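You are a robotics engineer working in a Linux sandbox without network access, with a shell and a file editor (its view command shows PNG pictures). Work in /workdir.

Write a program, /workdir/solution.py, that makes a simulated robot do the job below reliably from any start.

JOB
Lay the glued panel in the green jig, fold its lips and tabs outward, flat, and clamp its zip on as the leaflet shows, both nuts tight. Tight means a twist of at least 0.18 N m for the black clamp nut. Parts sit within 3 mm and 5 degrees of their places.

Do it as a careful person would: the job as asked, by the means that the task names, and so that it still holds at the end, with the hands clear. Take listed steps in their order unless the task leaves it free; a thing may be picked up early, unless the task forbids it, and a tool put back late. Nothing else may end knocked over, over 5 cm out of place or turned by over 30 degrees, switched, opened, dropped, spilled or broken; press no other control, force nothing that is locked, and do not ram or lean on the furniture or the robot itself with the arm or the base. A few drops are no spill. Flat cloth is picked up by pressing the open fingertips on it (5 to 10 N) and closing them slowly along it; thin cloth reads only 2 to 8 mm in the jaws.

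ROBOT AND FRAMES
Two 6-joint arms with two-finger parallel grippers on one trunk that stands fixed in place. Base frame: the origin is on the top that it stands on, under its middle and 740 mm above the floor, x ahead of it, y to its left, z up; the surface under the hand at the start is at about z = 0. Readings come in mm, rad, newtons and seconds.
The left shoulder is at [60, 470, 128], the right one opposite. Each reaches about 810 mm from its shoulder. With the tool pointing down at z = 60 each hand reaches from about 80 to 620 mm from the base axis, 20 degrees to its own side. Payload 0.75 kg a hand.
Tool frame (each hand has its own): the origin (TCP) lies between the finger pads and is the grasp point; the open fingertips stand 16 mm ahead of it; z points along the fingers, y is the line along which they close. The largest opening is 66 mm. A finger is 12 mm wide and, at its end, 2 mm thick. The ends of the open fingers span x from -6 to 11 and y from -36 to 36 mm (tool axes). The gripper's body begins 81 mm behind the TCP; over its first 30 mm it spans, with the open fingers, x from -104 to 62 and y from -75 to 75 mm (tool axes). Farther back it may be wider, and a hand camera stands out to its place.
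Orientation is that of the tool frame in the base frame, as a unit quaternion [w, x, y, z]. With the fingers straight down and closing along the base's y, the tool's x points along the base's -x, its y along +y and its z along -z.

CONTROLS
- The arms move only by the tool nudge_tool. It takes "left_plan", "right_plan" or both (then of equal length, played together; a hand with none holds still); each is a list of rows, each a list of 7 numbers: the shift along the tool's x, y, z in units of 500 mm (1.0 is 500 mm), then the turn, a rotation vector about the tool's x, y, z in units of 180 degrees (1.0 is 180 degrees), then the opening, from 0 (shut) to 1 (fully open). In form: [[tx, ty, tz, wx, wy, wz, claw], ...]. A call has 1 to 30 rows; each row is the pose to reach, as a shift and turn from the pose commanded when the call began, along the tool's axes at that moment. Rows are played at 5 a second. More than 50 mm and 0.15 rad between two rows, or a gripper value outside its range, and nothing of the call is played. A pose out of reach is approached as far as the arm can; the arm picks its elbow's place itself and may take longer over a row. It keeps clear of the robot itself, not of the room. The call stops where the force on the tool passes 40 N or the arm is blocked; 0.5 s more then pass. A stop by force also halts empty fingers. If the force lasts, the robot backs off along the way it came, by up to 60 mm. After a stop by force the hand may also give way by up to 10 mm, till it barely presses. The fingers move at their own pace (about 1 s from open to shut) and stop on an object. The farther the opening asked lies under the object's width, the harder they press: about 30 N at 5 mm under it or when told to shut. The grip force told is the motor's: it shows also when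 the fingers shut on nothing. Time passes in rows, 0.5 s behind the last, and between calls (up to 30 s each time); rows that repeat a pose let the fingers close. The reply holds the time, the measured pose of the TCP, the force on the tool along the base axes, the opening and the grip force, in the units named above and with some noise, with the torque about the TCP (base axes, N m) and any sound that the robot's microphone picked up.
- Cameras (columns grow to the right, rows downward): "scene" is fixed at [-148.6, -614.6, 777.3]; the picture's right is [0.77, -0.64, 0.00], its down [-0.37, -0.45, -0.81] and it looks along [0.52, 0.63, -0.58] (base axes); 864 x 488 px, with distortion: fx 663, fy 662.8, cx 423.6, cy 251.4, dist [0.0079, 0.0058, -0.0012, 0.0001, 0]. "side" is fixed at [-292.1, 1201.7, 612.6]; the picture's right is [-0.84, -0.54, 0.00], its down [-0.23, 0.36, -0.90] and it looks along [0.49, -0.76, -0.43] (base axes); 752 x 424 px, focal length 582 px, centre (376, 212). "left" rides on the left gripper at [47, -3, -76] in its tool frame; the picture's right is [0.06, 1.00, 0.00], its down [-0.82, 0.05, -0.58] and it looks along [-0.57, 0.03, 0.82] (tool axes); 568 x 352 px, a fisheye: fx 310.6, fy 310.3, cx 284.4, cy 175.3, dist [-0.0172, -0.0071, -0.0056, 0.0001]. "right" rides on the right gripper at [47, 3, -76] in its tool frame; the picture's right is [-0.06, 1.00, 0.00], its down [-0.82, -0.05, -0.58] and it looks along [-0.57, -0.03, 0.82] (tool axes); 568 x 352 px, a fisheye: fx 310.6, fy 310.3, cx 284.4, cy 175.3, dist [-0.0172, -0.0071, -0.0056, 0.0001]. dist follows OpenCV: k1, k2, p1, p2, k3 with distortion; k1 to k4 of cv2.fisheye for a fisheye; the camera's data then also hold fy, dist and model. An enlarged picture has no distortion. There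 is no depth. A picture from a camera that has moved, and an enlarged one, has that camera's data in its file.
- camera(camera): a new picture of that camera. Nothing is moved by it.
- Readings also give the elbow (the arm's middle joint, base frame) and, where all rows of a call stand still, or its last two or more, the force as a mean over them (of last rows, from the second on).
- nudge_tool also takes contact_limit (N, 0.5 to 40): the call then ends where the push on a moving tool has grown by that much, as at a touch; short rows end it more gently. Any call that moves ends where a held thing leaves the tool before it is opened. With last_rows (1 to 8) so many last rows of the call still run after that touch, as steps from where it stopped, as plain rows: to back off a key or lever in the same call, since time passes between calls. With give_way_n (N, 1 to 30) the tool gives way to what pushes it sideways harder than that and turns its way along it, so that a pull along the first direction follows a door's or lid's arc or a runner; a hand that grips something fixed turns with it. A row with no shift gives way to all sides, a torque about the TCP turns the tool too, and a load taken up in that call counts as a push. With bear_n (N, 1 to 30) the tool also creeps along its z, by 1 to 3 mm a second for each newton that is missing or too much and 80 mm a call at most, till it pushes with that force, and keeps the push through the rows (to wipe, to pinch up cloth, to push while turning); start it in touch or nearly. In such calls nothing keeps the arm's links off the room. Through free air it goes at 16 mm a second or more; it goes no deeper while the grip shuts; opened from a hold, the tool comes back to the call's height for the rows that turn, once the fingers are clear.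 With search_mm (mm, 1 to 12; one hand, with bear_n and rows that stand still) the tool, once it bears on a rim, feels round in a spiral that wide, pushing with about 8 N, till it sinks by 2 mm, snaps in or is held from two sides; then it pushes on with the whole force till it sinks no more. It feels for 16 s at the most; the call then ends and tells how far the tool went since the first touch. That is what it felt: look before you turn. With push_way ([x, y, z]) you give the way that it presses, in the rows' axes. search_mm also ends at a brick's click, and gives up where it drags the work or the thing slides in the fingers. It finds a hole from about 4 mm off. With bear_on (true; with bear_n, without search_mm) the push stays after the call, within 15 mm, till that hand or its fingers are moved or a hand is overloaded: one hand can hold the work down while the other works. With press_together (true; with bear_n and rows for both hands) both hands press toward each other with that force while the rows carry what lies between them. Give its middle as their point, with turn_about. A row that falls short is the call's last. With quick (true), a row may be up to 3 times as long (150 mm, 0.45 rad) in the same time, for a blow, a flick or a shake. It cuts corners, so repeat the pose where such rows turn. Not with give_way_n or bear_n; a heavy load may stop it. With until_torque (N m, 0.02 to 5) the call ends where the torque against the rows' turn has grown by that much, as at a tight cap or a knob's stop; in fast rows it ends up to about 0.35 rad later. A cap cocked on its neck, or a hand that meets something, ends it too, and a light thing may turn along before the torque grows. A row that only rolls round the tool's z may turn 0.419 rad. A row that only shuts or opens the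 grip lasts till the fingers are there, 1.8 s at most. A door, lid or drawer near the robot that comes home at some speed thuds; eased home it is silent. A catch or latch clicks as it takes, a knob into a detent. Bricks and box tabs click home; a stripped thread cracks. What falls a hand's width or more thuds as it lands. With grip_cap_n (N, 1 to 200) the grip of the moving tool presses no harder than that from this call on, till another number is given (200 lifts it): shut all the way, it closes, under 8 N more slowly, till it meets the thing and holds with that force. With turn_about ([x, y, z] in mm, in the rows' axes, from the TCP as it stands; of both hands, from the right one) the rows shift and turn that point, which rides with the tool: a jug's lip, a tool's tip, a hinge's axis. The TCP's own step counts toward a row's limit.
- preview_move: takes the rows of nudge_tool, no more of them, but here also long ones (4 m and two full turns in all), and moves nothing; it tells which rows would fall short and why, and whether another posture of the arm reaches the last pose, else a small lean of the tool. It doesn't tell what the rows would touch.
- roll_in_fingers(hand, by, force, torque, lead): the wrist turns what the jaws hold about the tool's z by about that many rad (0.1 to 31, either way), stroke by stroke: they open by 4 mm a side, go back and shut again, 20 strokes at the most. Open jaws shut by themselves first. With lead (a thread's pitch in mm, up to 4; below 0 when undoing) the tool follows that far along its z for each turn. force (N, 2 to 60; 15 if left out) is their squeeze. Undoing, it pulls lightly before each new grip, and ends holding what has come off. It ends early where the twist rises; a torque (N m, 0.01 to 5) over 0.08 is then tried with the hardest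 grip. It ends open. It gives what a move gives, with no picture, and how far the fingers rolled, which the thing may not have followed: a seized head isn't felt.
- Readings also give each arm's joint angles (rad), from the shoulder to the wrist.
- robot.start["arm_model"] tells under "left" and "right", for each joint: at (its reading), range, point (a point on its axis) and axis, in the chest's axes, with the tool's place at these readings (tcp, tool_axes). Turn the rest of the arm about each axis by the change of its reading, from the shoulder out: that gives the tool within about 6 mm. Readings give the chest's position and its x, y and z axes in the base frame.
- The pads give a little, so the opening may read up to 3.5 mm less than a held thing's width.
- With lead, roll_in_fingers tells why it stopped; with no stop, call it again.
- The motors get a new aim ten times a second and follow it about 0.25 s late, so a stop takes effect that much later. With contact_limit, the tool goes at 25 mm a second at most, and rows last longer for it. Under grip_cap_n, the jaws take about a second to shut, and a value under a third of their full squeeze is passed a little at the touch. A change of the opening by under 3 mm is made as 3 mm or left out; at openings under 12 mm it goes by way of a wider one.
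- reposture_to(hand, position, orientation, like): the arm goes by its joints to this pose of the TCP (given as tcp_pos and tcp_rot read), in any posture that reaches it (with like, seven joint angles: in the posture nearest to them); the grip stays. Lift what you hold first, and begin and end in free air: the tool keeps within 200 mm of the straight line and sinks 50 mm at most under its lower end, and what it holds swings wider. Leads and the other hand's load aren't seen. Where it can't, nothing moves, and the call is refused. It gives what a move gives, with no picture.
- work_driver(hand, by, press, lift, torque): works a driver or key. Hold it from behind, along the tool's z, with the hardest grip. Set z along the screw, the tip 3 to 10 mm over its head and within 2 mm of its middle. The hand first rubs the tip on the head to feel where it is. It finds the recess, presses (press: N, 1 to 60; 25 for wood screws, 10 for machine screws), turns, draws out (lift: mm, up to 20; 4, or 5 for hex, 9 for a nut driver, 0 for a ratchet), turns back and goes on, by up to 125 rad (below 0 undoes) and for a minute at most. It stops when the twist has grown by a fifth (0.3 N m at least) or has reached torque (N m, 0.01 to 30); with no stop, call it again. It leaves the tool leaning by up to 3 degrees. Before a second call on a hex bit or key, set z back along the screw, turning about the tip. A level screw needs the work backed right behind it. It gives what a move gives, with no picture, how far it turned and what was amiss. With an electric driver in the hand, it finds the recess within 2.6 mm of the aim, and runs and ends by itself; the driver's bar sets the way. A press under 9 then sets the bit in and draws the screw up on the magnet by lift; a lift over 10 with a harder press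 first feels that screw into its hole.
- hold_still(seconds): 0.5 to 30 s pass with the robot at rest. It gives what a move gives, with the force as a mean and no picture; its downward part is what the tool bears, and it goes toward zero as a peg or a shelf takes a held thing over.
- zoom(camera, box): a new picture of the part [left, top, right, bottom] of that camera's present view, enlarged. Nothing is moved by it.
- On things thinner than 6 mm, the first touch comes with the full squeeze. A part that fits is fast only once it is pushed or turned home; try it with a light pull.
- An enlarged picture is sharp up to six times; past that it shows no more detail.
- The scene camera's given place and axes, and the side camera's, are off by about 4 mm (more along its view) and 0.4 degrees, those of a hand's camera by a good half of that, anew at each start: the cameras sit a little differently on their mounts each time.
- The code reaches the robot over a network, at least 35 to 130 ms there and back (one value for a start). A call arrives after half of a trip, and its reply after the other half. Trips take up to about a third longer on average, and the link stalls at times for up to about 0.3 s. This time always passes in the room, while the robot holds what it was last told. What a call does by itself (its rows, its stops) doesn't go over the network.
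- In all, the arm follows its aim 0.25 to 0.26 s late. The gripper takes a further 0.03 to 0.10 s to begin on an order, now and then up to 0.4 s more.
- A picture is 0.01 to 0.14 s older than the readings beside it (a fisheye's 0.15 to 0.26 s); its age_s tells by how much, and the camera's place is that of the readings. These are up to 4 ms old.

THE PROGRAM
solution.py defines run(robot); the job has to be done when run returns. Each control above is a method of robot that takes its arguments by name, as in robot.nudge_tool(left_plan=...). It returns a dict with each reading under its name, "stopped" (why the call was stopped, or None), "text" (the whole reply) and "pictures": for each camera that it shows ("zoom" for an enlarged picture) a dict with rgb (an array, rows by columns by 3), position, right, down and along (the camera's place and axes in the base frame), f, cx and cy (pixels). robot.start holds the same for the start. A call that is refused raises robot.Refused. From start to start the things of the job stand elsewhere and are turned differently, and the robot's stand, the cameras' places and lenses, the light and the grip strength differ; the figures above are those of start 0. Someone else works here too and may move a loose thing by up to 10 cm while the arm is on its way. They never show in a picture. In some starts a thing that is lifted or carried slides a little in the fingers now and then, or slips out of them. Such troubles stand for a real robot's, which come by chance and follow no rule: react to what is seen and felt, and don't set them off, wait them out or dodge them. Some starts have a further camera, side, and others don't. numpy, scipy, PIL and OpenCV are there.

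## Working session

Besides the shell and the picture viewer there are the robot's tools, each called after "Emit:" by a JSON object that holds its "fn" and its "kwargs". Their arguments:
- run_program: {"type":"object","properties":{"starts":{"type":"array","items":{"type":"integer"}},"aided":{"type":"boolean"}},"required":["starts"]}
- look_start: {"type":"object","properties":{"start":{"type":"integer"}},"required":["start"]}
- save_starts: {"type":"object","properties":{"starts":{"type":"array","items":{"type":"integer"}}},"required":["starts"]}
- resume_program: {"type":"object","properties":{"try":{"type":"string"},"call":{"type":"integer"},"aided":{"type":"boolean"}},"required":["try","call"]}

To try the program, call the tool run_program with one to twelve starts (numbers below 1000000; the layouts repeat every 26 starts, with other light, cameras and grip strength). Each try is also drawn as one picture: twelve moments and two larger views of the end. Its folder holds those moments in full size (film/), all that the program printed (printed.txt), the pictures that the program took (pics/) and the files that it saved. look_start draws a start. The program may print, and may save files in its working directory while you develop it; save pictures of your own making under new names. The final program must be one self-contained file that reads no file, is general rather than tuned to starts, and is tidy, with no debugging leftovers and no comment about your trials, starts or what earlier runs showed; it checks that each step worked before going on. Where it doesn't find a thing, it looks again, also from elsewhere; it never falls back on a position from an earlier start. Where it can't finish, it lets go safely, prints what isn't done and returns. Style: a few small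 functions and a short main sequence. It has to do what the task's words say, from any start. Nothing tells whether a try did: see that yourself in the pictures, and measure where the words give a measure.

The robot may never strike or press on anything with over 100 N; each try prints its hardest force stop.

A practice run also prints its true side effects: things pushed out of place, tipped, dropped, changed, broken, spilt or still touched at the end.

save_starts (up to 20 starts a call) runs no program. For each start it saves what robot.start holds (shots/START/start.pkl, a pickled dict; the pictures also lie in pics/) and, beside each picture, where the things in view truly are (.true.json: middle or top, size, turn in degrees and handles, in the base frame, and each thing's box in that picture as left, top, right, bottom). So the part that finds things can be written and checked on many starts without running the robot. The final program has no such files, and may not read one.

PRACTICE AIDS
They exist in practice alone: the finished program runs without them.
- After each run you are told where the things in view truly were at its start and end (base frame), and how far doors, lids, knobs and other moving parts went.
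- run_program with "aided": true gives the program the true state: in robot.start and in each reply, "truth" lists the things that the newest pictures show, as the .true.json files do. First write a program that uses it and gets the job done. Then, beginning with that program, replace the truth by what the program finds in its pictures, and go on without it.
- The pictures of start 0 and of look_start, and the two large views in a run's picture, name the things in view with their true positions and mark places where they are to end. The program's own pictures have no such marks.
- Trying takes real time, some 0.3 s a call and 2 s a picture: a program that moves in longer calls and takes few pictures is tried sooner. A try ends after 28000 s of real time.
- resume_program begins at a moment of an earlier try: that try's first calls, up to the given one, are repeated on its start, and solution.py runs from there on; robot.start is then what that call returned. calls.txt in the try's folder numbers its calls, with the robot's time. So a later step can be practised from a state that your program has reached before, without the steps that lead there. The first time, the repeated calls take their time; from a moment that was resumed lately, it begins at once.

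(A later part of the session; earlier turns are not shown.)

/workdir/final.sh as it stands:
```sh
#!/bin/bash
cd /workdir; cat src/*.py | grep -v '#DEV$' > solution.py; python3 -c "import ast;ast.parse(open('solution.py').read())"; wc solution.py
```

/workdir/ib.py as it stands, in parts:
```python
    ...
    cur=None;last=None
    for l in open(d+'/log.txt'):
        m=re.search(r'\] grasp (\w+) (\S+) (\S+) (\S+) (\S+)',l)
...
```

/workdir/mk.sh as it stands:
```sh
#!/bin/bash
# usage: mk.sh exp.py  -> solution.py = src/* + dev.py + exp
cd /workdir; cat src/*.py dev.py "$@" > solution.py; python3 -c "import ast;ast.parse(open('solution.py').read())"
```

Emit:
{"fn": "run_program", "kwargs": {"starts": [211,212,213,214,215]}}

```text
start 211: the program ran to its end; ended at 777 s after 444 calls; force stops 0; side effects: none; picture: runs/075_start211/film.png
truly, at the start (base frame, mm): glued purse panel middle [320.0, 402.0, 15.0], turned -91.0 degrees; black zip middle [223.0, -78.0, 17.0], turned -23.0 degrees; white stiffener frame middle [197.0, -139.0, 15.0], turned -23.0 degrees; red press pad middle [428.0, 98.0, 17.0], turned -91.0 degrees; press bar middle [492.0, 97.0, 18.0], turned -91.0 degrees; black clamp nut middle [426.0, 416.0, 8.0], turned 67.0 degrees; black clamp nut middle [444.0, 296.0, 8.0], turned 142.0 degrees; letter e type middle [388.0, -467.0, 20.0], turned -90.0 degrees; letter r type middle [388.0, -511.0, 20.0], turned 90.0 degrees; letter t type middle [442.0, -489.0, 20.0], turned -90.0 degrees; letter m type middle [442.0, -533.0, 20.0], turned -90.0 degrees; slotted plate middle [370.0, -365.0, 17.0], turned 0.0 degrees; type board middle [415.0, -555.0, 5.0], turned -90.0 degrees; plate rest middle [370.0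, -365.0, 7.0], turned -90.0 degrees; leaflet middle [609.0, -555.0, 133.0], turned -90.0 degrees; lower window lip middle [344.0, 401.0, 19.0], turned to 68.0 degrees (shut 0.0, open 110.0)
truly, at the end (base frame, mm): glued purse panel middle [305.0, 114.0, 21.0], turned -90.0 degrees; black zip middle [336.0, 114.0, 25.0], turned -90.0 degrees; white stiffener frame middle [336.0, 116.0, 24.0], turned -90.0 degrees; red press pad middle [336.0, 114.0, 28.0], turned -90.0 degrees; press bar middle [336.0, 115.0, 36.0], turned -90.0 degrees; black clamp nut middle [335.0, -20.0, 47.0], turned -68.0 degrees; black clamp nut middle [335.0, 250.0, 47.0], turned 78.0 degrees; panel rest middle [320.0, 402.0, 7.0], turned -91.0 degrees; letter e type middle [388.0, -467.0, 20.0], turned -90.0 degrees; letter r type middle [388.0, -511.0, 20.0], turned 90.0 degrees; slotted plate middle [370.0, -365.0, 17.0], turned 0.0 degrees; plate rest middle [370.0, -365.0, 7.0], turned -90.0 degrees; letter t type middle [442.0, -489.0, 20.0], turned -90.0 degrees; letter m type middle [442.0, -533.0, 20.0], turned -90.0 degrees; type board middle [415.0, -555.0, 5.0], turned -90.0 degrees; leaflet middle [609.0, -555.0, 133.0], turned -90.0 degrees
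truly, parts that move: lower window lip turns from 0 (shut) to 110 (open) degrees: 68 at the start, -0 to 68 on the way, -0 at the end; upper window lip turns from 0 (shut) to 110 (open) degrees: 68 at the start, -0 to 68 on the way, -0 at the end; second end tab turns from 0 (shut) to 110 (open) degrees: 68 at the start, -0 to 68 on the way, -0 at the end; first end tab turns from 0 (shut) to 110 (open) degrees: 68 at the start, -0 to 68 on the way, -0 at the end
The zip is clamped and both nuts are tight.

start 212: the program ran to its end; ended at 829 s after 457 calls; force stops 0; side effects: none; picture: runs/075_start212/film.png
truly, at the start (base frame, mm): glued purse panel middle [232.0, 416.0, 15.0], turned -99.0 degrees; black zip middle [355.0, -118.0, 17.0], turned -20.0 degrees; white stiffener frame middle [332.0, -179.0, 15.0], turned -20.0 degrees; red press pad middle [438.0, 115.0, 17.0], turned -90.0 degrees; press bar middle [502.0, 115.0, 18.0], turned -90.0 degrees; black clamp nut middle [439.0, 270.0, 8.0], turned 130.0 degrees; black clamp nut middle [502.0, 337.0, 8.0], turned -74.0 degrees; upper window lip middle [269.0, 410.0, 19.0], turned to 68.0 degrees (shut 0.0, open 110.0); second end tab middle [250.0, 326.0, 18.0], turned to 68.0 degrees (shut 0.0, open 110.0); lower window lip middle [256.0, 412.0, 19.0], turned to 68.0 degrees (shut 0.0, open 110.0); zip rest middle [343.0, -148.0, 7.0], turned -110.0 degrees; panel rest middle [232.0, 416.0, 7.0], turned -99.0 degrees; first end tab middle [276.0, 496.0, 18.0], turned to 68.0 degrees (shut 0.0, open 110.0); bar rest middle [470.0, 115.0, 7.0], turned -90.0 degrees; leaflet middle [641.0, 98.0, 133.0], turned -89.0 degrees; slotted plate middle [370.0, -365.0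, 17.0], turned 0.0 degrees
truly, at the end (base frame, mm): glued purse panel middle [304.0, 115.0, 21.0], turned -90.0 degrees; black zip middle [336.0, 114.0, 25.0], turned -90.0 degrees; white stiffener frame middle [336.0, 115.0, 24.0], turned -90.0 degrees; red press pad middle [335.0, 115.0, 28.0], turned -90.0 degrees; press bar middle [336.0, 114.0, 36.0], turned -90.0 degrees; black clamp nut middle [335.0, 250.0, 47.0], turned 62.0 degrees; black clamp nut middle [335.0, -20.0, 47.0], turned 139.0 degrees; letter e type middle [388.0, -467.0, 20.0], turned -90.0 degrees; letter r type middle [388.0, -511.0, 20.0], turned 90.0 degrees; panel rest middle [233.0, 416.0, 7.0], turned -99.0 degrees; slotted plate middle [370.0, -365.0, 17.0], turned 0.0 degrees; plate rest middle [370.0, -365.0, 7.0], turned -90.0 degrees; letter t type middle [442.0, -489.0, 20.0], turned -90.0 degrees; letter m type middle [442.0, -533.0, 20.0], turned -90.0 degrees; type board middle [415.0, -555.0, 5.0], turned -90.0 degrees; leaflet middle [609.0, -555.0, 133.0], turned -90.0 degrees
truly, parts that move: upper window lip turns from 0 (shut) to 110 (open) degrees: 68 at the start, -0 to 68 on the way, -0 at the end; second end tab turns from 0 (shut) to 110 (open) degrees: 68 at the start, -0 to 68 on the way, -0 at the end; lower window lip turns from 0 (shut) to 110 (open) degrees: 68 at the start, -0 to 68 on the way, -0 at the end; first end tab turns from 0 (shut) to 110 (open) degrees: 68 at the start, -0 to 68 on the way, -0 at the end
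Trying again: the left hand was stopped: stopped in row 4 (left hand): the held thing left the tool; the commanded pose is now the measured one
The zip is clamped and both nuts are tight.

start 213: the program ran to its end; ended at 756 s after 422 calls; force stops 0; side effects: none; picture: runs/075_start213/film.png
truly, at the start (base frame, mm): glued purse panel middle [342.0, 429.0, 15.0], turned -94.0 degrees; black zip middle [313.0, -144.0, 17.0], turned 21.0 degrees; white stiffener frame middle [336.0, -205.0, 15.0], turned 21.0 degrees; red press pad middle [438.0, 115.0, 17.0], turned -90.0 degrees; press bar middle [502.0, 115.0, 18.0], turned -90.0 degrees; black clamp nut middle [460.0, 392.0, 8.0], turned -108.0 degrees; black clamp nut middle [464.0, 472.0, 8.0], turned 59.0 degrees; zip rest middle [324.0, -174.0, 7.0], turned -69.0 degrees; second end tab middle [366.0, 342.0, 18.0], turned to 68.0 degrees (shut 0.0, open 110.0); lower window lip middle [366.0, 428.0, 19.0], turned to 68.0 degrees (shut 0.0, open 110.0); upper window lip middle [379.0, 427.0, 19.0], turned to 68.0 degrees (shut 0.0, open 110.0); bar rest middle [470.0, 115.0, 7.0], turned -90.0 degrees; panel rest middle [342.0, 429.0, 7.0], turned -94.0 degrees; first end tab middle [378.0, 513.0, 18.0], turned to 68.0 degrees (shut 0.0, open 110.0); leaflet middle [642.0, 99.0, 133.0], turned -91.0 degrees; slotted plate middle [370.0, -365.0, 17.0], turned 0.0 degrees
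truly, at the end (base frame, mm): glued purse panel middle [305.0, 114.0, 21.0], turned -90.0 degrees; black zip middle [336.0, 114.0, 25.0], turned -90.0 degrees; white stiffener frame middle [336.0, 115.0, 24.0], turned 90.0 degrees; red press pad middle [336.0, 114.0, 28.0], turned -90.0 degrees; press bar middle [336.0, 116.0, 36.0], turned -90.0 degrees; black clamp nut middle [336.0, 250.0, 47.0], turned 125.0 degrees; black clamp nut middle [335.0, -20.0, 47.0], turned -17.0 degrees; letter e type middle [388.0, -467.0, 20.0], turned -90.0 degrees; panel rest middle [342.0, 429.0, 7.0], turned -94.0 degrees; letter r type middle [388.0, -511.0, 20.0], turned 90.0 degrees; slotted plate middle [370.0, -365.0, 17.0], turned 0.0 degrees; plate rest middle [370.0, -365.0, 7.0], turned -90.0 degrees; letter t type middle [442.0, -489.0, 20.0], turned -90.0 degrees; letter m type middle [442.0, -533.0, 20.0], turned -90.0 degrees; type board middle [415.0, -555.0, 5.0], turned -90.0 degrees; leaflet middle [609.0, -555.0, 133.0], turned -90.0 degrees
truly, parts that move: second end tab turns from 0 (shut) to 110 (open) degrees: 68 at the start, -0 to 68 on the way, -0 at the end; lower window lip turns from 0 (shut) to 110 (open) degrees: 68 at the start, -0 to 68 on the way, -0 at the end; upper window lip turns from 0 (shut) to 110 (open) degrees: 68 at the start, -0 to 68 on the way, -0 at the end; first end tab turns from 0 (shut) to 110 (open) degrees: 68 at the start, -0 to 68 on the way, -0 at the end
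The zip is clamped and both nuts are tight.

start 214: the program ran to its end; ended at 788 s after 412 calls; force stops 0; side effects: none; picture: runs/075_start214/film.png
truly, at the start (base frame, mm): glued purse panel middle [275.0, 423.0, 15.0], turned -104.0 degrees; black zip middle [324.0, -134.0, 17.0], turned 25.0 degrees; white stiffener frame middle [352.0, -193.0, 15.0], turned 25.0 degrees; red press pad middle [438.0, 115.0, 17.0], turned -90.0 degrees; press bar middle [502.0, 115.0, 18.0], turned -90.0 degrees; black clamp nut middle [444.0, 322.0, 8.0], turned -79.0 degrees; black clamp nut middle [447.0, 409.0, 8.0], turned 74.0 degrees; zip rest middle [338.0, -164.0, 7.0], turned -65.0 degrees; bar rest middle [470.0, 115.0, 7.0], turned -90.0 degrees; second end tab middle [285.0, 332.0, 18.0], turned to 68.0 degrees (shut 0.0, open 110.0); lower window lip middle [299.0, 417.0, 19.0], turned to 68.0 degrees (shut 0.0, open 110.0); upper window lip middle [311.0, 414.0, 19.0], turned to 68.0 degrees (shut 0.0, open 110.0); panel rest middle [275.0, 423.0, 7.0], turned -104.0 degrees; first end tab middle [325.0, 499.0, 18.0], turned to 68.0 degrees (shut 0.0, open 110.0); leaflet middle [638.0, 124.0, 133.0], turned -91.0 degrees; slotted plate middle [370.0, -365.0, 17.0], turned 0.0 degrees
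truly, at the end (base frame, mm): glued purse panel middle [305.0, 115.0, 21.0], turned -90.0 degrees; black zip middle [335.0, 115.0, 25.0], turned -90.0 degrees; white stiffener frame middle [335.0, 115.0, 24.0], turned 90.0 degrees; red press pad middle [336.0, 115.0, 28.0], turned -90.0 degrees; press bar middle [336.0, 115.0, 36.0], turned -90.0 degrees; black clamp nut middle [336.0, -20.0, 47.0], turned 114.0 degrees; black clamp nut middle [335.0, 250.0, 47.0], turned 21.0 degrees; letter e type middle [388.0, -467.0, 20.0], turned -90.0 degrees; panel rest middle [275.0, 423.0, 7.0], turned -104.0 degrees; letter r type middle [388.0, -511.0, 20.0], turned 90.0 degrees; slotted plate middle [370.0, -365.0, 17.0], turned 0.0 degrees; letter t type middle [442.0, -489.0, 20.0], turned -90.0 degrees; plate rest middle [370.0, -365.0, 7.0], turned -90.0 degrees; letter m type middle [442.0, -533.0, 20.0], turned -90.0 degrees; type board middle [415.0, -555.0, 5.0], turned -90.0 degrees; leaflet middle [609.0, -555.0, 133.0], turned -90.0 degrees
truly, parts that move: second end tab turns from 0 (shut) to 110 (open) degrees: 68 at the start, -0 to 68 on the way, -0 at the end; lower window lip turns from 0 (shut) to 110 (open) degrees: 68 at the start, -0 to 68 on the way, -0 at the end; upper window lip turns from 0 (shut) to 110 (open) degrees: 68 at the start, -0 to 68 on the way, -0 at the end; first end tab turns from 0 (shut) to 110 (open) degrees: 68 at the start, -0 to 68 on the way, -0 at the end
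The zip is clamped and both nuts are tight.

start 215: the program ran to its end; ended at 751 s after 421 calls; force stops 0; side effects: none; picture: runs/075_start215/film.png
truly, at the start (base frame, mm): glued purse panel middle [244.0, 433.0, 15.0], turned -91.0 degrees; black zip middle [224.0, -87.0, 17.0], turned -9.0 degrees; white stiffener frame middle [214.0, -152.0, 15.0], turned -9.0 degrees; red press pad middle [438.0, 115.0, 17.0], turned -90.0 degrees; press bar middle [502.0, 115.0, 18.0], turned -90.0 degrees; black clamp nut middle [433.0, 462.0, 8.0], turned 174.0 degrees; black clamp nut middle [416.0, 315.0, 8.0], turned -116.0 degrees; letter e type middle [388.0, -467.0, 20.0], turned -90.0 degrees; letter r type middle [388.0, -511.0, 20.0], turned 90.0 degrees; letter t type middle [442.0, -489.0, 20.0], turned -90.0 degrees; letter m type middle [442.0, -533.0, 20.0], turned -90.0 degrees; slotted plate middle [370.0, -365.0, 17.0], turned 0.0 degrees; type board middle [415.0, -555.0, 5.0], turned -90.0 degrees; plate rest middle [370.0, -365.0, 7.0], turned -90.0 degrees; leaflet middle [609.0, -555.0, 133.0], turned -90.0 degrees; upper window lip middle [281.0, 432.0, 19.0], turned to 68.0 degrees (shut 0.0, open 110.0)
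truly, at the end (base frame, mm): glued purse panel middle [305.0, 114.0, 21.0], turned -90.0 degrees; black zip middle [335.0, 114.0, 25.0], turned -90.0 degrees; white stiffener frame middle [335.0, 115.0, 24.0], turned -90.0 degrees; red press pad middle [336.0, 114.0, 28.0], turned -90.0 degrees; press bar middle [335.0, 115.0, 36.0], turned -90.0 degrees; black clamp nut middle [336.0, -20.0, 47.0], turned 138.0 degrees; black clamp nut middle [336.0, 250.0, 47.0], turned -156.0 degrees; letter e type middle [388.0, -467.0, 20.0], turned -90.0 degrees; panel rest middle [244.0, 433.0, 7.0], turned -91.0 degrees; letter r type middle [388.0, -511.0, 20.0], turned 90.0 degrees; slotted plate middle [370.0, -365.0, 17.0], turned 0.0 degrees; letter t type middle [442.0, -489.0, 20.0], turned -90.0 degrees; plate rest middle [370.0, -365.0, 7.0], turned -90.0 degrees; letter m type middle [442.0, -533.0, 20.0], turned -90.0 degrees; type board middle [415.0, -555.0, 5.0], turned -90.0 degrees; leaflet middle [609.0, -555.0, 133.0], turned -90.0 degrees
truly, parts that move: upper window lip turns from 0 (shut) to 110 (open) degrees: 68 at the start, -0 to 68 on the way, -0 at the end; lower window lip turns from 0 (shut) to 110 (open) degrees: 68 at the start, -0 to 68 on the way, -0 at the end; second end tab turns from 0 (shut) to 110 (open) degrees: 68 at the start, -0 to 68 on the way, -0 at the end; first end tab turns from 0 (shut) to 110 (open) degrees: 68 at the start, -0 to 68 on the way, -0 at the end
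The zip is clamped and both nuts are tight.
```

```bash
cd /workdir && cp -r src bak/src_075 && cp solution.py bak/final_075.py
```

```text
(no output)
```

Emit:
{"fn": "run_program", "kwargs": {"starts": [19,20,21,22,23,24,25]}}

```text
start 19: the program ran to its end; ended at 842 s after 464 calls; force stops 0; side effects: none; picture: runs/076_start19/film.png
truly, at the start (base frame, mm): glued purse panel middle [324.0, 404.0, 15.0], turned -88.0 degrees; black zip middle [260.0, -108.0, 17.0], turned -29.0 degrees; white stiffener frame middle [228.0, -166.0, 15.0], turned -29.0 degrees; red press pad middle [426.0, 148.0, 17.0], turned -92.0 degrees; press bar middle [490.0, 145.0, 18.0], turned -92.0 degrees; black clamp nut middle [556.0, 441.0, 8.0], turned 142.0 degrees; black clamp nut middle [494.0, 395.0, 8.0], turned -96.0 degrees; letter e type middle [388.0, -467.0, 20.0], turned -90.0 degrees; letter r type middle [388.0, -511.0, 20.0], turned 90.0 degrees; letter t type middle [442.0, -489.0, 20.0], turned -90.0 degrees; letter m type middle [442.0, -533.0, 20.0], turned -90.0 degrees; slotted plate middle [370.0, -365.0, 17.0], turned 0.0 degrees; type board middle [415.0, -555.0, 5.0], turned -90.0 degrees; plate rest middle [370.0, -365.0, 7.0], turned -90.0 degrees; leaflet middle [609.0, -555.0, 133.0], turned -90.0 degrees; lower window lip middle [348.0, 405.0, 19.0], turned to 68.0 degrees (shut 0.0, open 110.0)
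truly, at the end (base frame, mm): glued purse panel middle [305.0, 114.0, 21.0], turned -90.0 degrees; black zip middle [336.0, 115.0, 25.0], turned -90.0 degrees; white stiffener frame middle [338.0, 115.0, 24.0], turned -89.0 degrees; red press pad middle [336.0, 114.0, 28.0], turned -90.0 degrees; press bar middle [336.0, 114.0, 36.0], turned -90.0 degrees; black clamp nut middle [335.0, 250.0, 47.0], turned -102.0 degrees; black clamp nut middle [335.0, -20.0, 47.0], turned -131.0 degrees; letter e type middle [388.0, -467.0, 20.0], turned -90.0 degrees; panel rest middle [324.0, 404.0, 7.0], turned -88.0 degrees; letter r type middle [388.0, -511.0, 20.0], turned 90.0 degrees; slotted plate middle [370.0, -365.0, 17.0], turned 0.0 degrees; plate rest middle [370.0, -365.0, 7.0], turned -90.0 degrees; letter t type middle [442.0, -489.0, 20.0], turned -90.0 degrees; letter m type middle [442.0, -533.0, 20.0], turned -90.0 degrees; type board middle [415.0, -555.0, 5.0], turned -90.0 degrees; leaflet middle [609.0, -555.0, 133.0], turned -90.0 degrees
truly, parts that move: lower window lip turns from 0 (shut) to 110 (open) degrees: 68 at the start, -0 to 68 on the way, -0 at the end; upper window lip turns from 0 (shut) to 110 (open) degrees: 68 at the start, -0 to 68 on the way, -0 at the end; second end tab turns from 0 (shut) to 110 (open) degrees: 68 at the start, -0 to 68 on the way, -0 at the end; first end tab turns from 0 (shut) to 110 (open) degrees: 68 at the start, -0 to 68 on the way, -0 at the end
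The zip is clamped and both nuts are tight.

start 20: the program ran to its end; ended at 864 s after 492 calls; force stops 0; side effects: none; picture: runs/076_start20/film.png
truly, at the start (base frame, mm): glued purse panel middle [266.0, 437.0, 15.0], turned -89.0 degrees; black zip middle [271.0, -137.0, 17.0], turned 11.0 degrees; white stiffener frame middle [284.0, -202.0, 15.0], turned 11.0 degrees; red press pad middle [383.0, 146.0, 17.0], turned -87.0 degrees; press bar middle [447.0, 150.0, 18.0], turned -87.0 degrees; black clamp nut middle [91.0, 247.0, 8.0], turned -175.0 degrees; black clamp nut middle [366.0, 428.0, 8.0], turned 2.0 degrees; letter t type middle [392.0, -489.0, 20.0], turned -90.0 degrees; letter e type middle [338.0, -467.0, 20.0], turned -90.0 degrees; letter m type middle [392.0, -533.0, 20.0], turned -90.0 degrees; letter r type middle [338.0, -511.0, 20.0], turned 90.0 degrees; leaflet middle [559.0, -555.0, 133.0], turned -90.0 degrees; type board middle [365.0, -555.0, 5.0], turned -90.0 degrees; slotted plate middle [320.0, -365.0, 17.0], turned 0.0 degrees; plate rest middle [320.0, -365.0, 7.0], turned -90.0 degrees; upper window lip middle [303.0, 438.0, 19.0], turned to 68.0 degrees (shut 0.0, open 110.0)
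truly, at the end (base frame, mm): glued purse panel middle [255.0, 114.0, 21.0], turned -90.0 degrees; black zip middle [285.0, 114.0, 25.0], turned -90.0 degrees; white stiffener frame middle [285.0, 114.0, 24.0], turned 90.0 degrees; red press pad middle [286.0, 115.0, 28.0], turned -90.0 degrees; press bar middle [285.0, 116.0, 36.0], turned -90.0 degrees; black clamp nut middle [286.0, 250.0, 47.0], turned -172.0 degrees; black clamp nut middle [285.0, -20.0, 47.0], turned -77.0 degrees; letter e type middle [338.0, -467.0, 20.0], turned -90.0 degrees; letter r type middle [338.0, -511.0, 20.0], turned 90.0 degrees; panel rest middle [265.0, 437.0, 7.0], turned -89.0 degrees; letter t type middle [392.0, -489.0, 20.0], turned -90.0 degrees; letter m type middle [392.0, -533.0, 20.0], turned -90.0 degrees; slotted plate middle [320.0, -365.0, 17.0], turned 0.0 degrees; type board middle [365.0, -555.0, 5.0], turned -90.0 degrees; plate rest middle [320.0, -365.0, 7.0], turned -90.0 degrees; leaflet middle [559.0, -555.0, 133.0], turned -90.0 degrees
truly, parts that move: upper window lip turns from 0 (shut) to 110 (open) degrees: 68 at the start, -0 to 68 on the way, -0 at the end; lower window lip turns from 0 (shut) to 110 (open) degrees: 68 at the start, -0 to 68 on the way, -0 at the end; second end tab turns from 0 (shut) to 110 (open) degrees: 68 at the start, -0 to 68 on the way, -0 at the end; first end tab turns from 0 (shut) to 110 (open) degrees: 68 at the start, -0 to 68 on the way, -0 at the end
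Trying again: the nut doesn't go over the stud
The zip is clamped and both nuts are tight.

start 21: the program ran to its end; ended at 737 s after 423 calls; force stops 0; side effects: none; picture: runs/076_start21/film.png
truly, at the start (base frame, mm): glued purse panel middle [235.0, 428.0, 15.0], turned -94.0 degrees; black zip middle [225.0, -82.0, 17.0], turned -28.0 degrees; white stiffener frame middle [194.0, -140.0, 15.0], turned -28.0 degrees; red press pad middle [432.0, 100.0, 17.0], turned -86.0 degrees; press bar middle [496.0, 104.0, 18.0], turned -86.0 degrees; black clamp nut middle [352.0, 445.0, 8.0], turned -101.0 degrees; black clamp nut middle [399.0, 392.0, 8.0], turned 64.0 degrees; letter e type middle [388.0, -467.0, 20.0], turned -90.0 degrees; letter r type middle [388.0, -511.0, 20.0], turned 90.0 degrees; letter t type middle [442.0, -489.0, 20.0], turned -90.0 degrees; letter m type middle [442.0, -533.0, 20.0], turned -90.0 degrees; slotted plate middle [370.0, -365.0, 17.0], turned 0.0 degrees; type board middle [415.0, -555.0, 5.0], turned -90.0 degrees; plate rest middle [370.0, -365.0, 7.0], turned -90.0 degrees; leaflet middle [609.0, -555.0, 133.0], turned -90.0 degrees; upper window lip middle [272.0, 425.0, 19.0], turned to 68.0 degrees (shut 0.0, open 110.0)
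truly, at the end (base frame, mm): glued purse panel middle [306.0, 115.0, 21.0], turned -90.0 degrees; black zip middle [335.0, 114.0, 25.0], turned -90.0 degrees; white stiffener frame middle [335.0, 116.0, 24.0], turned -90.0 degrees; red press pad middle [336.0, 114.0, 28.0], turned -90.0 degrees; press bar middle [336.0, 115.0, 36.0], turned -90.0 degrees; black clamp nut middle [335.0, 250.0, 47.0], turned -169.0 degrees; black clamp nut middle [335.0, -20.0, 47.0], turned 92.0 degrees; letter e type middle [388.0, -467.0, 20.0], turned -90.0 degrees; panel rest middle [235.0, 428.0, 7.0], turned -94.0 degrees; letter r type middle [388.0, -511.0, 20.0], turned 90.0 degrees; slotted plate middle [370.0, -365.0, 17.0], turned 0.0 degrees; plate rest middle [370.0, -365.0, 7.0], turned -90.0 degrees; letter t type middle [442.0, -489.0, 20.0], turned -90.0 degrees; letter m type middle [442.0, -533.0, 20.0], turned -90.0 degrees; type board middle [415.0, -555.0, 5.0], turned -90.0 degrees; leaflet middle [609.0, -555.0, 133.0], turned -90.0 degrees
truly, parts that move: upper window lip turns from 0 (shut) to 110 (open) degrees: 68 at the start, -0 to 68 on the way, -0 at the end; lower window lip turns from 0 (shut) to 110 (open) degrees: 68 at the start, -0 to 68 on the way, -0 at the end; second end tab turns from 0 (shut) to 110 (open) degrees: 68 at the start, -0 to 68 on the way, 0 at the end; first end tab turns from 0 (shut) to 110 (open) degrees: 68 at the start, -0 to 68 on the way, -0 at the end
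The zip is clamped and both nuts are tight.

start 22: the program ran to its end; ended at 735 s after 415 calls; force stops 0; side effects: none; picture: runs/076_start22/film.png
truly, at the start (base frame, mm): glued purse panel middle [307.0, 434.0, 15.0], turned -92.0 degrees; black zip middle [258.0, -135.0, 17.0], turned 10.0 degrees; white stiffener frame middle [270.0, -200.0, 15.0], turned 10.0 degrees; red press pad middle [438.0, 115.0, 17.0], turned -90.0 degrees; press bar middle [502.0, 115.0, 18.0], turned -90.0 degrees; black clamp nut middle [430.0, 349.0, 8.0], turned 100.0 degrees; black clamp nut middle [456.0, 439.0, 8.0], turned -106.0 degrees; letter e type middle [388.0, -467.0, 20.0], turned -90.0 degrees; letter r type middle [388.0, -511.0, 20.0], turned 90.0 degrees; letter t type middle [442.0, -489.0, 20.0], turned -90.0 degrees; letter m type middle [442.0, -533.0, 20.0], turned -90.0 degrees; slotted plate middle [370.0, -365.0, 17.0], turned 0.0 degrees; type board middle [415.0, -555.0, 5.0], turned -90.0 degrees; plate rest middle [370.0, -365.0, 7.0], turned -90.0 degrees; leaflet middle [609.0, -555.0, 133.0], turned -90.0 degrees; lower window lip middle [331.0, 433.0, 19.0], turned to 68.0 degrees (shut 0.0, open 110.0)
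truly, at the end (base frame, mm): glued purse panel middle [305.0, 114.0, 21.0], turned -90.0 degrees; black zip middle [336.0, 114.0, 25.0], turned -90.0 degrees; white stiffener frame middle [337.0, 115.0, 24.0], turned 90.0 degrees; red press pad middle [336.0, 114.0, 28.0], turned -90.0 degrees; press bar middle [336.0, 116.0, 36.0], turned -90.0 degrees; black clamp nut middle [335.0, -20.0, 47.0], turned -42.0 degrees; black clamp nut middle [335.0, 250.0, 47.0], turned 138.0 degrees; panel rest middle [307.0, 434.0, 7.0], turned -92.0 degrees; letter e type middle [388.0, -467.0, 20.0], turned -90.0 degrees; letter r type middle [388.0, -511.0, 20.0], turned 90.0 degrees; slotted plate middle [370.0, -365.0, 17.0], turned 0.0 degrees; plate rest middle [370.0, -365.0, 7.0], turned -90.0 degrees; letter t type middle [442.0, -489.0, 20.0], turned -90.0 degrees; letter m type middle [442.0, -533.0, 20.0], turned -90.0 degrees; type board middle [415.0, -555.0, 5.0], turned -90.0 degrees; leaflet middle [609.0, -555.0, 133.0], turned -90.0 degrees
truly, parts that move: lower window lip turns from 0 (shut) to 110 (open) degrees: 68 at the start, -0 to 68 on the way, -0 at the end; upper window lip turns from 0 (shut) to 110 (open) degrees: 68 at the start, -0 to 68 on the way, -0 at the end; second end tab turns from 0 (shut) to 110 (open) degrees: 68 at the start, -0 to 68 on the way, -0 at the end; first end tab turns from 0 (shut) to 110 (open) degrees: 68 at the start, -0 to 68 on the way, -0 at the end
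Trying again: the nut is no longer where it was
The zip is clamped and both nuts are tight.

start 23: the program ran to its end; ended at 834 s after 471 calls; force stops 0; side effects: none; picture: runs/076_start23/film.png
truly, at the start (base frame, mm): glued purse panel middle [279.0, 397.0, 15.0], turned -87.0 degrees; black zip middle [340.0, -147.0, 17.0], turned -6.0 degrees; white stiffener frame middle [334.0, -213.0, 15.0], turned -6.0 degrees; red press pad middle [431.0, 114.0, 17.0], turned -91.0 degrees; press bar middle [495.0, 113.0, 18.0], turned -91.0 degrees; black clamp nut middle [391.0, 398.0, 8.0], turned 103.0 degrees; black clamp nut middle [416.0, 465.0, 8.0], turned -5.0 degrees; letter e type middle [388.0, -467.0, 20.0], turned -90.0 degrees; letter r type middle [388.0, -511.0, 20.0], turned 90.0 degrees; letter t type middle [442.0, -489.0, 20.0], turned -90.0 degrees; letter m type middle [442.0, -533.0, 20.0], turned -90.0 degrees; slotted plate middle [370.0, -365.0, 17.0], turned 0.0 degrees; type board middle [415.0, -555.0, 5.0], turned -90.0 degrees; plate rest middle [370.0, -365.0, 7.0], turned -90.0 degrees; leaflet middle [609.0, -555.0, 133.0], turned -90.0 degrees; lower window lip middle [303.0, 398.0, 19.0], turned to 68.0 degrees (shut 0.0, open 110.0)
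truly, at the end (base frame, mm): glued purse panel middle [305.0, 114.0, 21.0], turned -90.0 degrees; black zip middle [336.0, 115.0, 25.0], turned -90.0 degrees; white stiffener frame middle [336.0, 115.0, 24.0], turned -89.0 degrees; red press pad middle [336.0, 114.0, 28.0], turned -90.0 degrees; press bar middle [336.0, 116.0, 36.0], turned -90.0 degrees; black clamp nut middle [335.0, 250.0, 47.0], turned -14.0 degrees; black clamp nut middle [335.0, -20.0, 47.0], turned -157.0 degrees; letter e type middle [388.0, -467.0, 20.0], turned -90.0 degrees; panel rest middle [279.0, 397.0, 7.0], turned -87.0 degrees; letter r type middle [388.0, -511.0, 20.0], turned 90.0 degrees; slotted plate middle [370.0, -365.0, 17.0], turned 0.0 degrees; plate rest middle [370.0, -365.0, 7.0], turned -90.0 degrees; letter t type middle [442.0, -489.0, 20.0], turned -90.0 degrees; letter m type middle [442.0, -533.0, 20.0], turned -90.0 degrees; type board middle [415.0, -555.0, 5.0], turned -90.0 degrees; leaflet middle [609.0, -555.0, 133.0], turned -90.0 degrees
truly, parts that move: lower window lip turns from 0 (shut) to 110 (open) degrees: 68 at the start, -0 to 68 on the way, -0 at the end; upper window lip turns from 0 (shut) to 110 (open) degrees: 68 at the start, -0 to 68 on the way, -0 at the end; first end tab turns from 0 (shut) to 110 (open) degrees: 68 at the start, -0 to 68 on the way, -0 at the end; second end tab turns from 0 (shut) to 110 (open) degrees: 68 at the start, -0 to 68 on the way, -0 at the end
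The zip is clamped and both nuts are tight.

start 24: the program ran to its end; ended at 734 s after 411 calls; force stops 0; side effects: none; picture: runs/076_start24/film.png
truly, at the start (base frame, mm): glued purse panel middle [253.0, 467.0, 15.0], turned -94.0 degrees; black zip middle [380.0, -87.0, 17.0], turned -15.0 degrees; white stiffener frame middle [363.0, -151.0, 15.0], turned -15.0 degrees; red press pad middle [433.0, 174.0, 17.0], turned -93.0 degrees; press bar middle [497.0, 171.0, 18.0], turned -93.0 degrees; black clamp nut middle [511.0, 401.0, 8.0], turned 168.0 degrees; black clamp nut middle [564.0, 420.0, 8.0], turned 89.0 degrees; letter r type middle [388.0, -461.0, 20.0], turned 90.0 degrees; letter m type middle [442.0, -483.0, 20.0], turned -90.0 degrees; letter e type middle [388.0, -417.0, 20.0], turned -90.0 degrees; letter t type middle [442.0, -439.0, 20.0], turned -90.0 degrees; type board middle [415.0, -505.0, 5.0], turned -90.0 degrees; leaflet middle [609.0, -505.0, 133.0], turned -90.0 degrees; slotted plate middle [370.0, -315.0, 17.0], turned 0.0 degrees; plate rest middle [370.0, -315.0, 7.0], turned -90.0 degrees; upper window lip middle [290.0, 464.0, 19.0], turned to 68.0 degrees (shut 0.0, open 110.0)
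truly, at the end (base frame, mm): glued purse panel middle [305.0, 165.0, 21.0], turned -90.0 degrees; black zip middle [335.0, 165.0, 25.0], turned -90.0 degrees; white stiffener frame middle [335.0, 165.0, 24.0], turned -90.0 degrees; red press pad middle [336.0, 164.0, 28.0], turned -90.0 degrees; press bar middle [335.0, 164.0, 36.0], turned -90.0 degrees; black clamp nut middle [336.0, 30.0, 47.0], turned -2.0 degrees; black clamp nut middle [336.0, 300.0, 47.0], turned -145.0 degrees; panel rest middle [253.0, 467.0, 7.0], turned -94.0 degrees; letter r type middle [388.0, -461.0, 20.0], turned 90.0 degrees; letter e type middle [388.0, -417.0, 20.0], turned -90.0 degrees; type board middle [415.0, -505.0, 5.0], turned -90.0 degrees; letter m type middle [442.0, -483.0, 20.0], turned -90.0 degrees; letter t type middle [442.0, -439.0, 20.0], turned -90.0 degrees; slotted plate middle [370.0, -315.0, 17.0], turned 0.0 degrees; plate rest middle [370.0, -315.0, 7.0], turned -90.0 degrees; leaflet middle [609.0, -505.0, 133.0], turned -90.0 degrees
truly, parts that move: upper window lip turns from 0 (shut) to 110 (open) degrees: 68 at the start, -0 to 68 on the way, -0 at the end; lower window lip turns from 0 (shut) to 110 (open) degrees: 68 at the start, -0 to 68 on the way, -0 at the end; second end tab turns from 0 (shut) to 110 (open) degrees: 68 at the start, -0 to 68 on the way, -0 at the end; first end tab turns from 0 (shut) to 110 (open) degrees: 68 at the start, -0 to 68 on the way, -0 at the end
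Trying again: the nut is no longer where it was
The zip is clamped and both nuts are tight.

start 25: the program ran to its end; ended at 748 s after 417 calls; force stops 0; side effects: none; picture: runs/076_start25/film.png
truly, at the start (base frame, mm): glued purse panel middle [313.0, 466.0, 15.0], turned -87.0 degrees; black zip middle [277.0, -52.0, 17.0], turned 15.0 degrees; white stiffener frame middle [294.0, -116.0, 15.0], turned 15.0 degrees; red press pad middle [426.0, 180.0, 17.0], turned -89.0 degrees; press bar middle [490.0, 181.0, 18.0], turned -89.0 degrees; black clamp nut middle [568.0, 437.0, 8.0], turned -151.0 degrees; black clamp nut middle [490.0, 482.0, 8.0], turned -9.0 degrees; letter r type middle [388.0, -461.0, 20.0], turned 90.0 degrees; letter m type middle [442.0, -483.0, 20.0], turned -90.0 degrees; letter e type middle [388.0, -417.0, 20.0], turned -90.0 degrees; letter t type middle [442.0, -439.0, 20.0], turned -90.0 degrees; type board middle [415.0, -505.0, 5.0], turned -90.0 degrees; leaflet middle [609.0, -505.0, 133.0], turned -90.0 degrees; slotted plate middle [370.0, -315.0, 17.0], turned 0.0 degrees; plate rest middle [370.0, -315.0, 7.0], turned -90.0 degrees; lower window lip middle [337.0, 467.0, 19.0], turned to 68.0 degrees (shut 0.0, open 110.0)
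truly, at the end (base frame, mm): glued purse panel middle [305.0, 164.0, 21.0], turned -90.0 degrees; black zip middle [335.0, 164.0, 25.0], turned -90.0 degrees; white stiffener frame middle [335.0, 166.0, 24.0], turned 90.0 degrees; red press pad middle [335.0, 165.0, 28.0], turned -90.0 degrees; press bar middle [336.0, 164.0, 36.0], turned -90.0 degrees; black clamp nut middle [335.0, 300.0, 47.0], turned -32.0 degrees; black clamp nut middle [336.0, 30.0, 47.0], turned -156.0 degrees; panel rest middle [313.0, 466.0, 7.0], turned -87.0 degrees; letter r type middle [388.0, -461.0, 20.0], turned 90.0 degrees; letter e type middle [388.0, -417.0, 20.0], turned -90.0 degrees; type board middle [415.0, -505.0, 5.0], turned -90.0 degrees; letter m type middle [442.0, -483.0, 20.0], turned -90.0 degrees; letter t type middle [442.0, -439.0, 20.0], turned -90.0 degrees; slotted plate middle [370.0, -315.0, 17.0], turned 0.0 degrees; plate rest middle [370.0, -315.0, 7.0], turned -90.0 degrees; leaflet middle [609.0, -505.0, 133.0], turned -90.0 degrees
truly, parts that move: lower window lip turns from 0 (shut) to 110 (open) degrees: 68 at the start, -0 to 68 on the way, -0 at the end; upper window lip turns from 0 (shut) to 110 (open) degrees: 68 at the start, -0 to 68 on the way, -0 at the end; second end tab turns from 0 (shut) to 110 (open) degrees: 68 at the start, -0 to 68 on the way, -0 at the end; first end tab turns from 0 (shut) to 110 (open) degrees: 68 at the start, -0 to 68 on the way, -0 at the end
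The zip is clamped and both nuts are tight.
```

```bash
cd /workdir && ls runs/076_start19 runs/076_start19/pics | head -30; ls runs/076_start19/pics | wc -l; head -c 900 runs/076_start19/calls.txt; echo; tail -n 12 runs/076_start19/calls.txt | cut -c1-200
```

```text
runs/076_start19:
calls.txt
film
film.png
pics
printed.txt
solution.py

runs/076_start19/pics:
000_left.json
000_left.png
000_right.json
000_right.png
000_scene.json
000_scene.png
000_side.json
000_side.png
004_scene.json
004_scene.png
006_left.json
006_left.png
009_left.json
009_left.png
012_left.json
012_left.png
014_left.json
014_left.png
017_left.json
017_left.png
022_right.json
142
1 2.3 s nudge_tool
2 5.1 s nudge_tool
3 5.2 s camera
4 9.2 s nudge_tool
5 9.4 s camera
6 16.1 s nudge_tool
7 16.2 s camera
8 21.6 s nudge_tool
9 21.7 s camera
10 25.9 s nudge_tool
11 26.0 s camera
12 28.7 s nudge_tool
13 28.8 s camera
14 34.2 s nudge_tool
15 39.5 s nudge_tool
16 39.6 s camera
17 43.2 s nudge_tool
18 43.3 s camera
19 48.1 s nudge_tool
20 48.2 s camera
21 51.3 s nudge_tool
22 51.4 s camera
23 57.4 s nudge_tool
24 61.0 s nudge_tool
25 61.1 s camera
26 64.9 s nudge_tool
27 65.0 s camera
28 68.0 s nudge_tool
29 68.1 s camera
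30 73.3 s nudge_tool
31 73.4 s camera
32 75.3 s nudge_tool
33 76.8 s nudge_tool
34 78.2 s nudge_tool
35 79.2 s nudge_tool
36 80.4 s nudge_tool
37 81.7 s nudge_tool
38 82.9 s nudge_tool
39 83.7 s nudge_tool
40 86.5 s nudge_tool
41 88.7 s nudge_tool
42 92.8 s nudge_tool
43 92.9 s camera
44 94.8 s nudge_tool
45 96.2 s nudge_tool
46 97.6 s nudge_tool
47 99.0 
453 824.9 s nudge_tool
454 826.7 s nudge_tool
455 828.1 s nudge_tool
456 828.9 s nudge_tool
457 829.7 s nudge_tool
458 830.5 s nudge_tool
459 831.3 s nudge_tool
460 832.1 s nudge_tool
461 832.9 s nudge_tool
462 834.7 s nudge_tool
463 837.0 s nudge_tool
464 841.6 s nudge_tool
```

View /workdir/runs/076_start19/film.png

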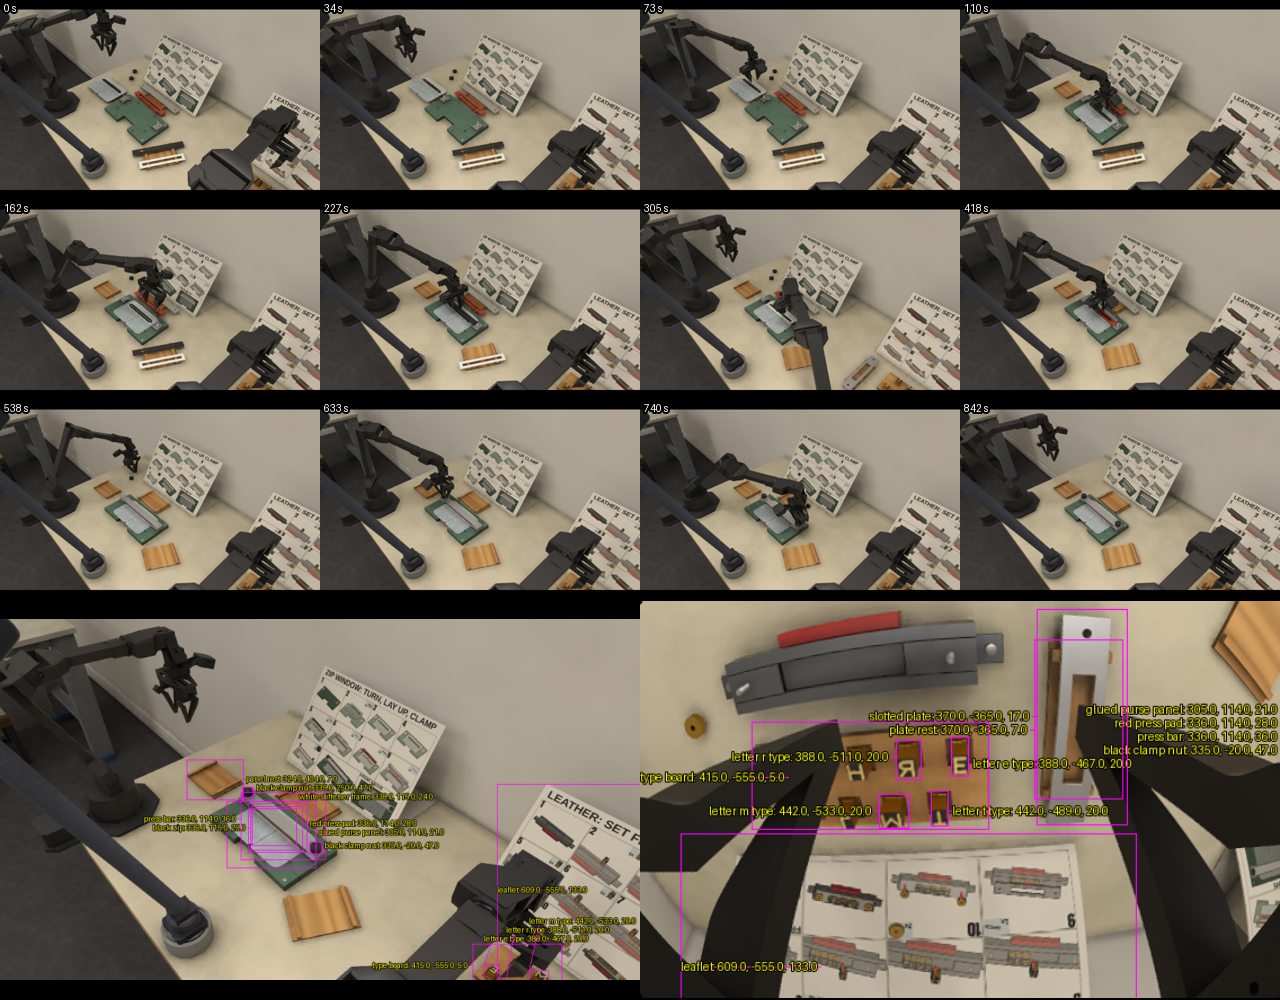

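```bash
cd /workdir && ls runs/076_start19/pics/*.png | sed 's/.*\///; s/.png//' | tr '\n' ' '; grep camera runs/076_start19/calls.txt | awk '{printf "%s:%s ",$1,$2}'
```

```text
000_left 000_right 000_scene 000_side 004_scene 006_left 009_left 012_left 014_left 017_left 022_right 024_right 027_right 029_right 033_left 036_scene 038_left 041_left 056_left 064_left 076_left 078_left 099_left 101_left 103_scene 105_right 111_left 130_left 139_left 151_left 154_left 156_scene 158_right 160_right 172_right 181_right 191_left 193_left 195_scene 197_left 199_left 214_left 217_left 231_left 234_left 236_left 250_left 258_left 268_left 270_left 272_scene 274_left 276_left 294_left 302_left 310_left 318_left 320_left 322_scene 324_left 326_scene 328_left 330_left 348_left 350_left 358_left 415_left 417_left 431_left 440_left 452_left 3:5.2 5:9.4 7:16.2 9:21.7 11:26.0 13:28.8 16:39.6 18:43.3 20:48.2 22:51.4 25:61.1 27:65.0 29:68.1 31:73.4 43:92.9 50:101.9 59:117.2 61:120.0 77:162.5 79:165.4 81:169.0 83:173.7 87:188.0 104:221.3 112:231.7 123:250.7 125:253.5 127:257.1 129:261.8 131:267.7 142:285.8 150:296.3 159:312.9 161:315.6 163:319.4 165:323.4 167:328.3 181:348.8 184:352.2 197:372.8 199:375.5 201:381.6 214:399.3 222:409.9 231:425.5 233:428.2 235:431.9 237:436.1 239:441.9 256:466.2 264:476.8 271:483.8 279:497.5 281:500.2 283:503.8 285:507.1 287:510.1 289:513.5 291:520.5 308:548.6 310:550.6 318:558.3 371:667.6 373:674.4 387:696.3 395:707.2 407:719.2 
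```

```bash
cd /workdir && python3 - <<'E'
import cv2,numpy as np
names='191 193 197 231 234 236 268 270 274 276'.split()
ims=[]
for n in names:
    im=cv2.imread(f'runs/076_start19/pics/{n}_left.png')[0:230,90:480]
    cv2.putText(im,n,(5,20),0,.7,(0,255,255),2); ims.append(im)
ims+= [np.zeros_like(ims[0])]*2
cv2.imwrite('/tmp/m.png',np.vstack([np.hstack(ims[k:k+3]) for k in range(0,12,3)]))
E
```

```text
(no output)
```

View /tmp/m.png

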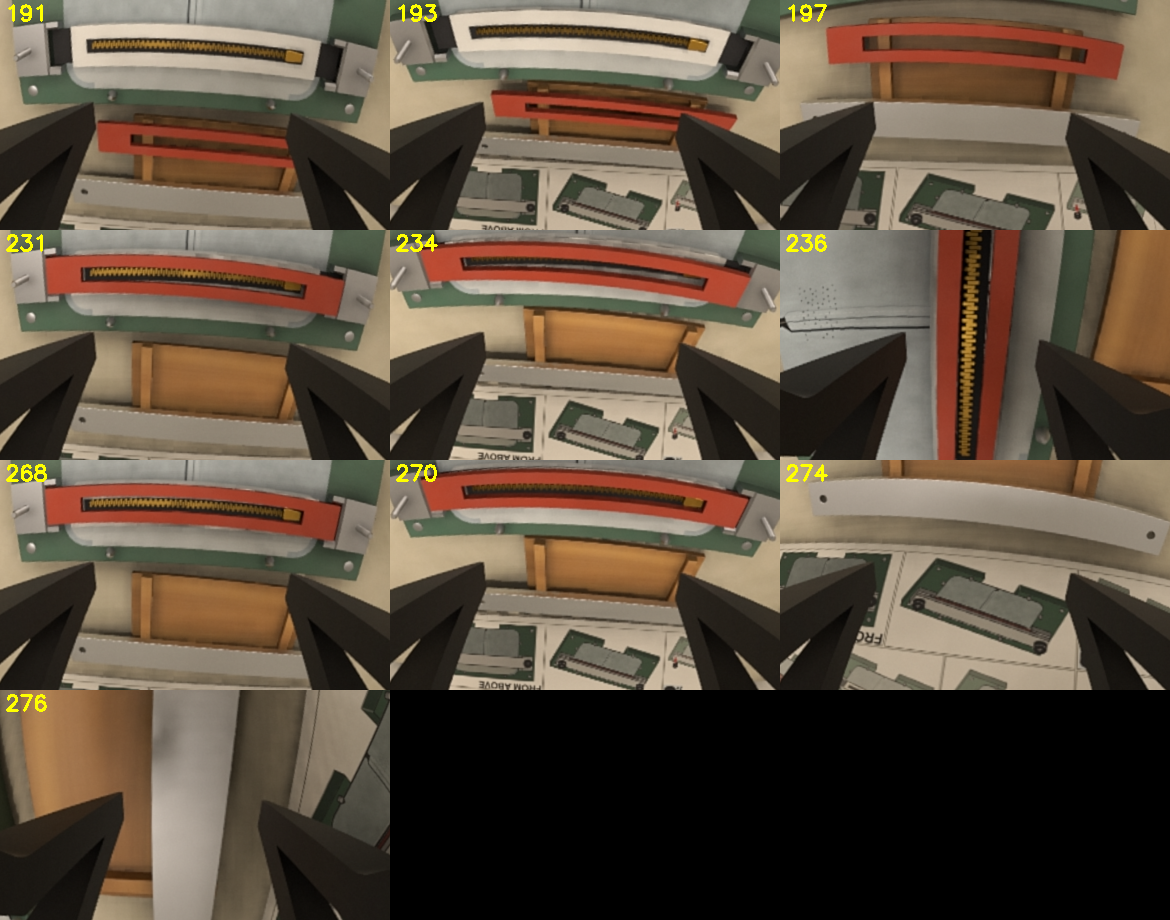

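```bash
cd /workdir; ./mk.sh e3.py; for r in 068 069 072 073 074; do grep -h 'seated? pad' runs/${r}_*/log.txt | wc -l; done; grep -H 'seated? pad' runs/06[89]_*/log.txt runs/07[2-4]_*/log.txt | sed -E 's/ +/ /g; s/\[ /[/g; s/runs\///; s/\/log.txt//' | grep -v ' t0 ' | cut -c1-170
```

```text
13
15
12
13
14
069_start145:[248] seated? pad [-0.27 -3.2 1.5 -1.77 -0.58 -0.21] TRUE [335.0, 112.0, 31.0] y-90.0 t2 [24.0, 38.0]
069_start145:[284] seated? pad [1.54 -2.74 2.42 -1.15 -0.74 0.02] TRUE [336.0, 112.0, 32.0] y-90.0 t1 [27.0, 37.0]
073_start190:[226] seated? pad [1.06 0.37 1.44 0.77 0.7 -0.12] TRUE [336.0, 214.0, 29.0] y-90.0 t1 [25.0, 34.0]
074_start196:[245] seated? pad [0.15 -0.19 1.91 -1.23 0.7 0.28] TRUE [336.0, 114.0, 30.0] y-90.0 t1 [25.0, 36.0]
074_start198:[204] seated? pad [0.37 -0.37 1.86 -1.34 0.27 -0.17] TRUE [336.0, 114.0, 30.0] y-90.0 t1 [25.0, 36.0]
```

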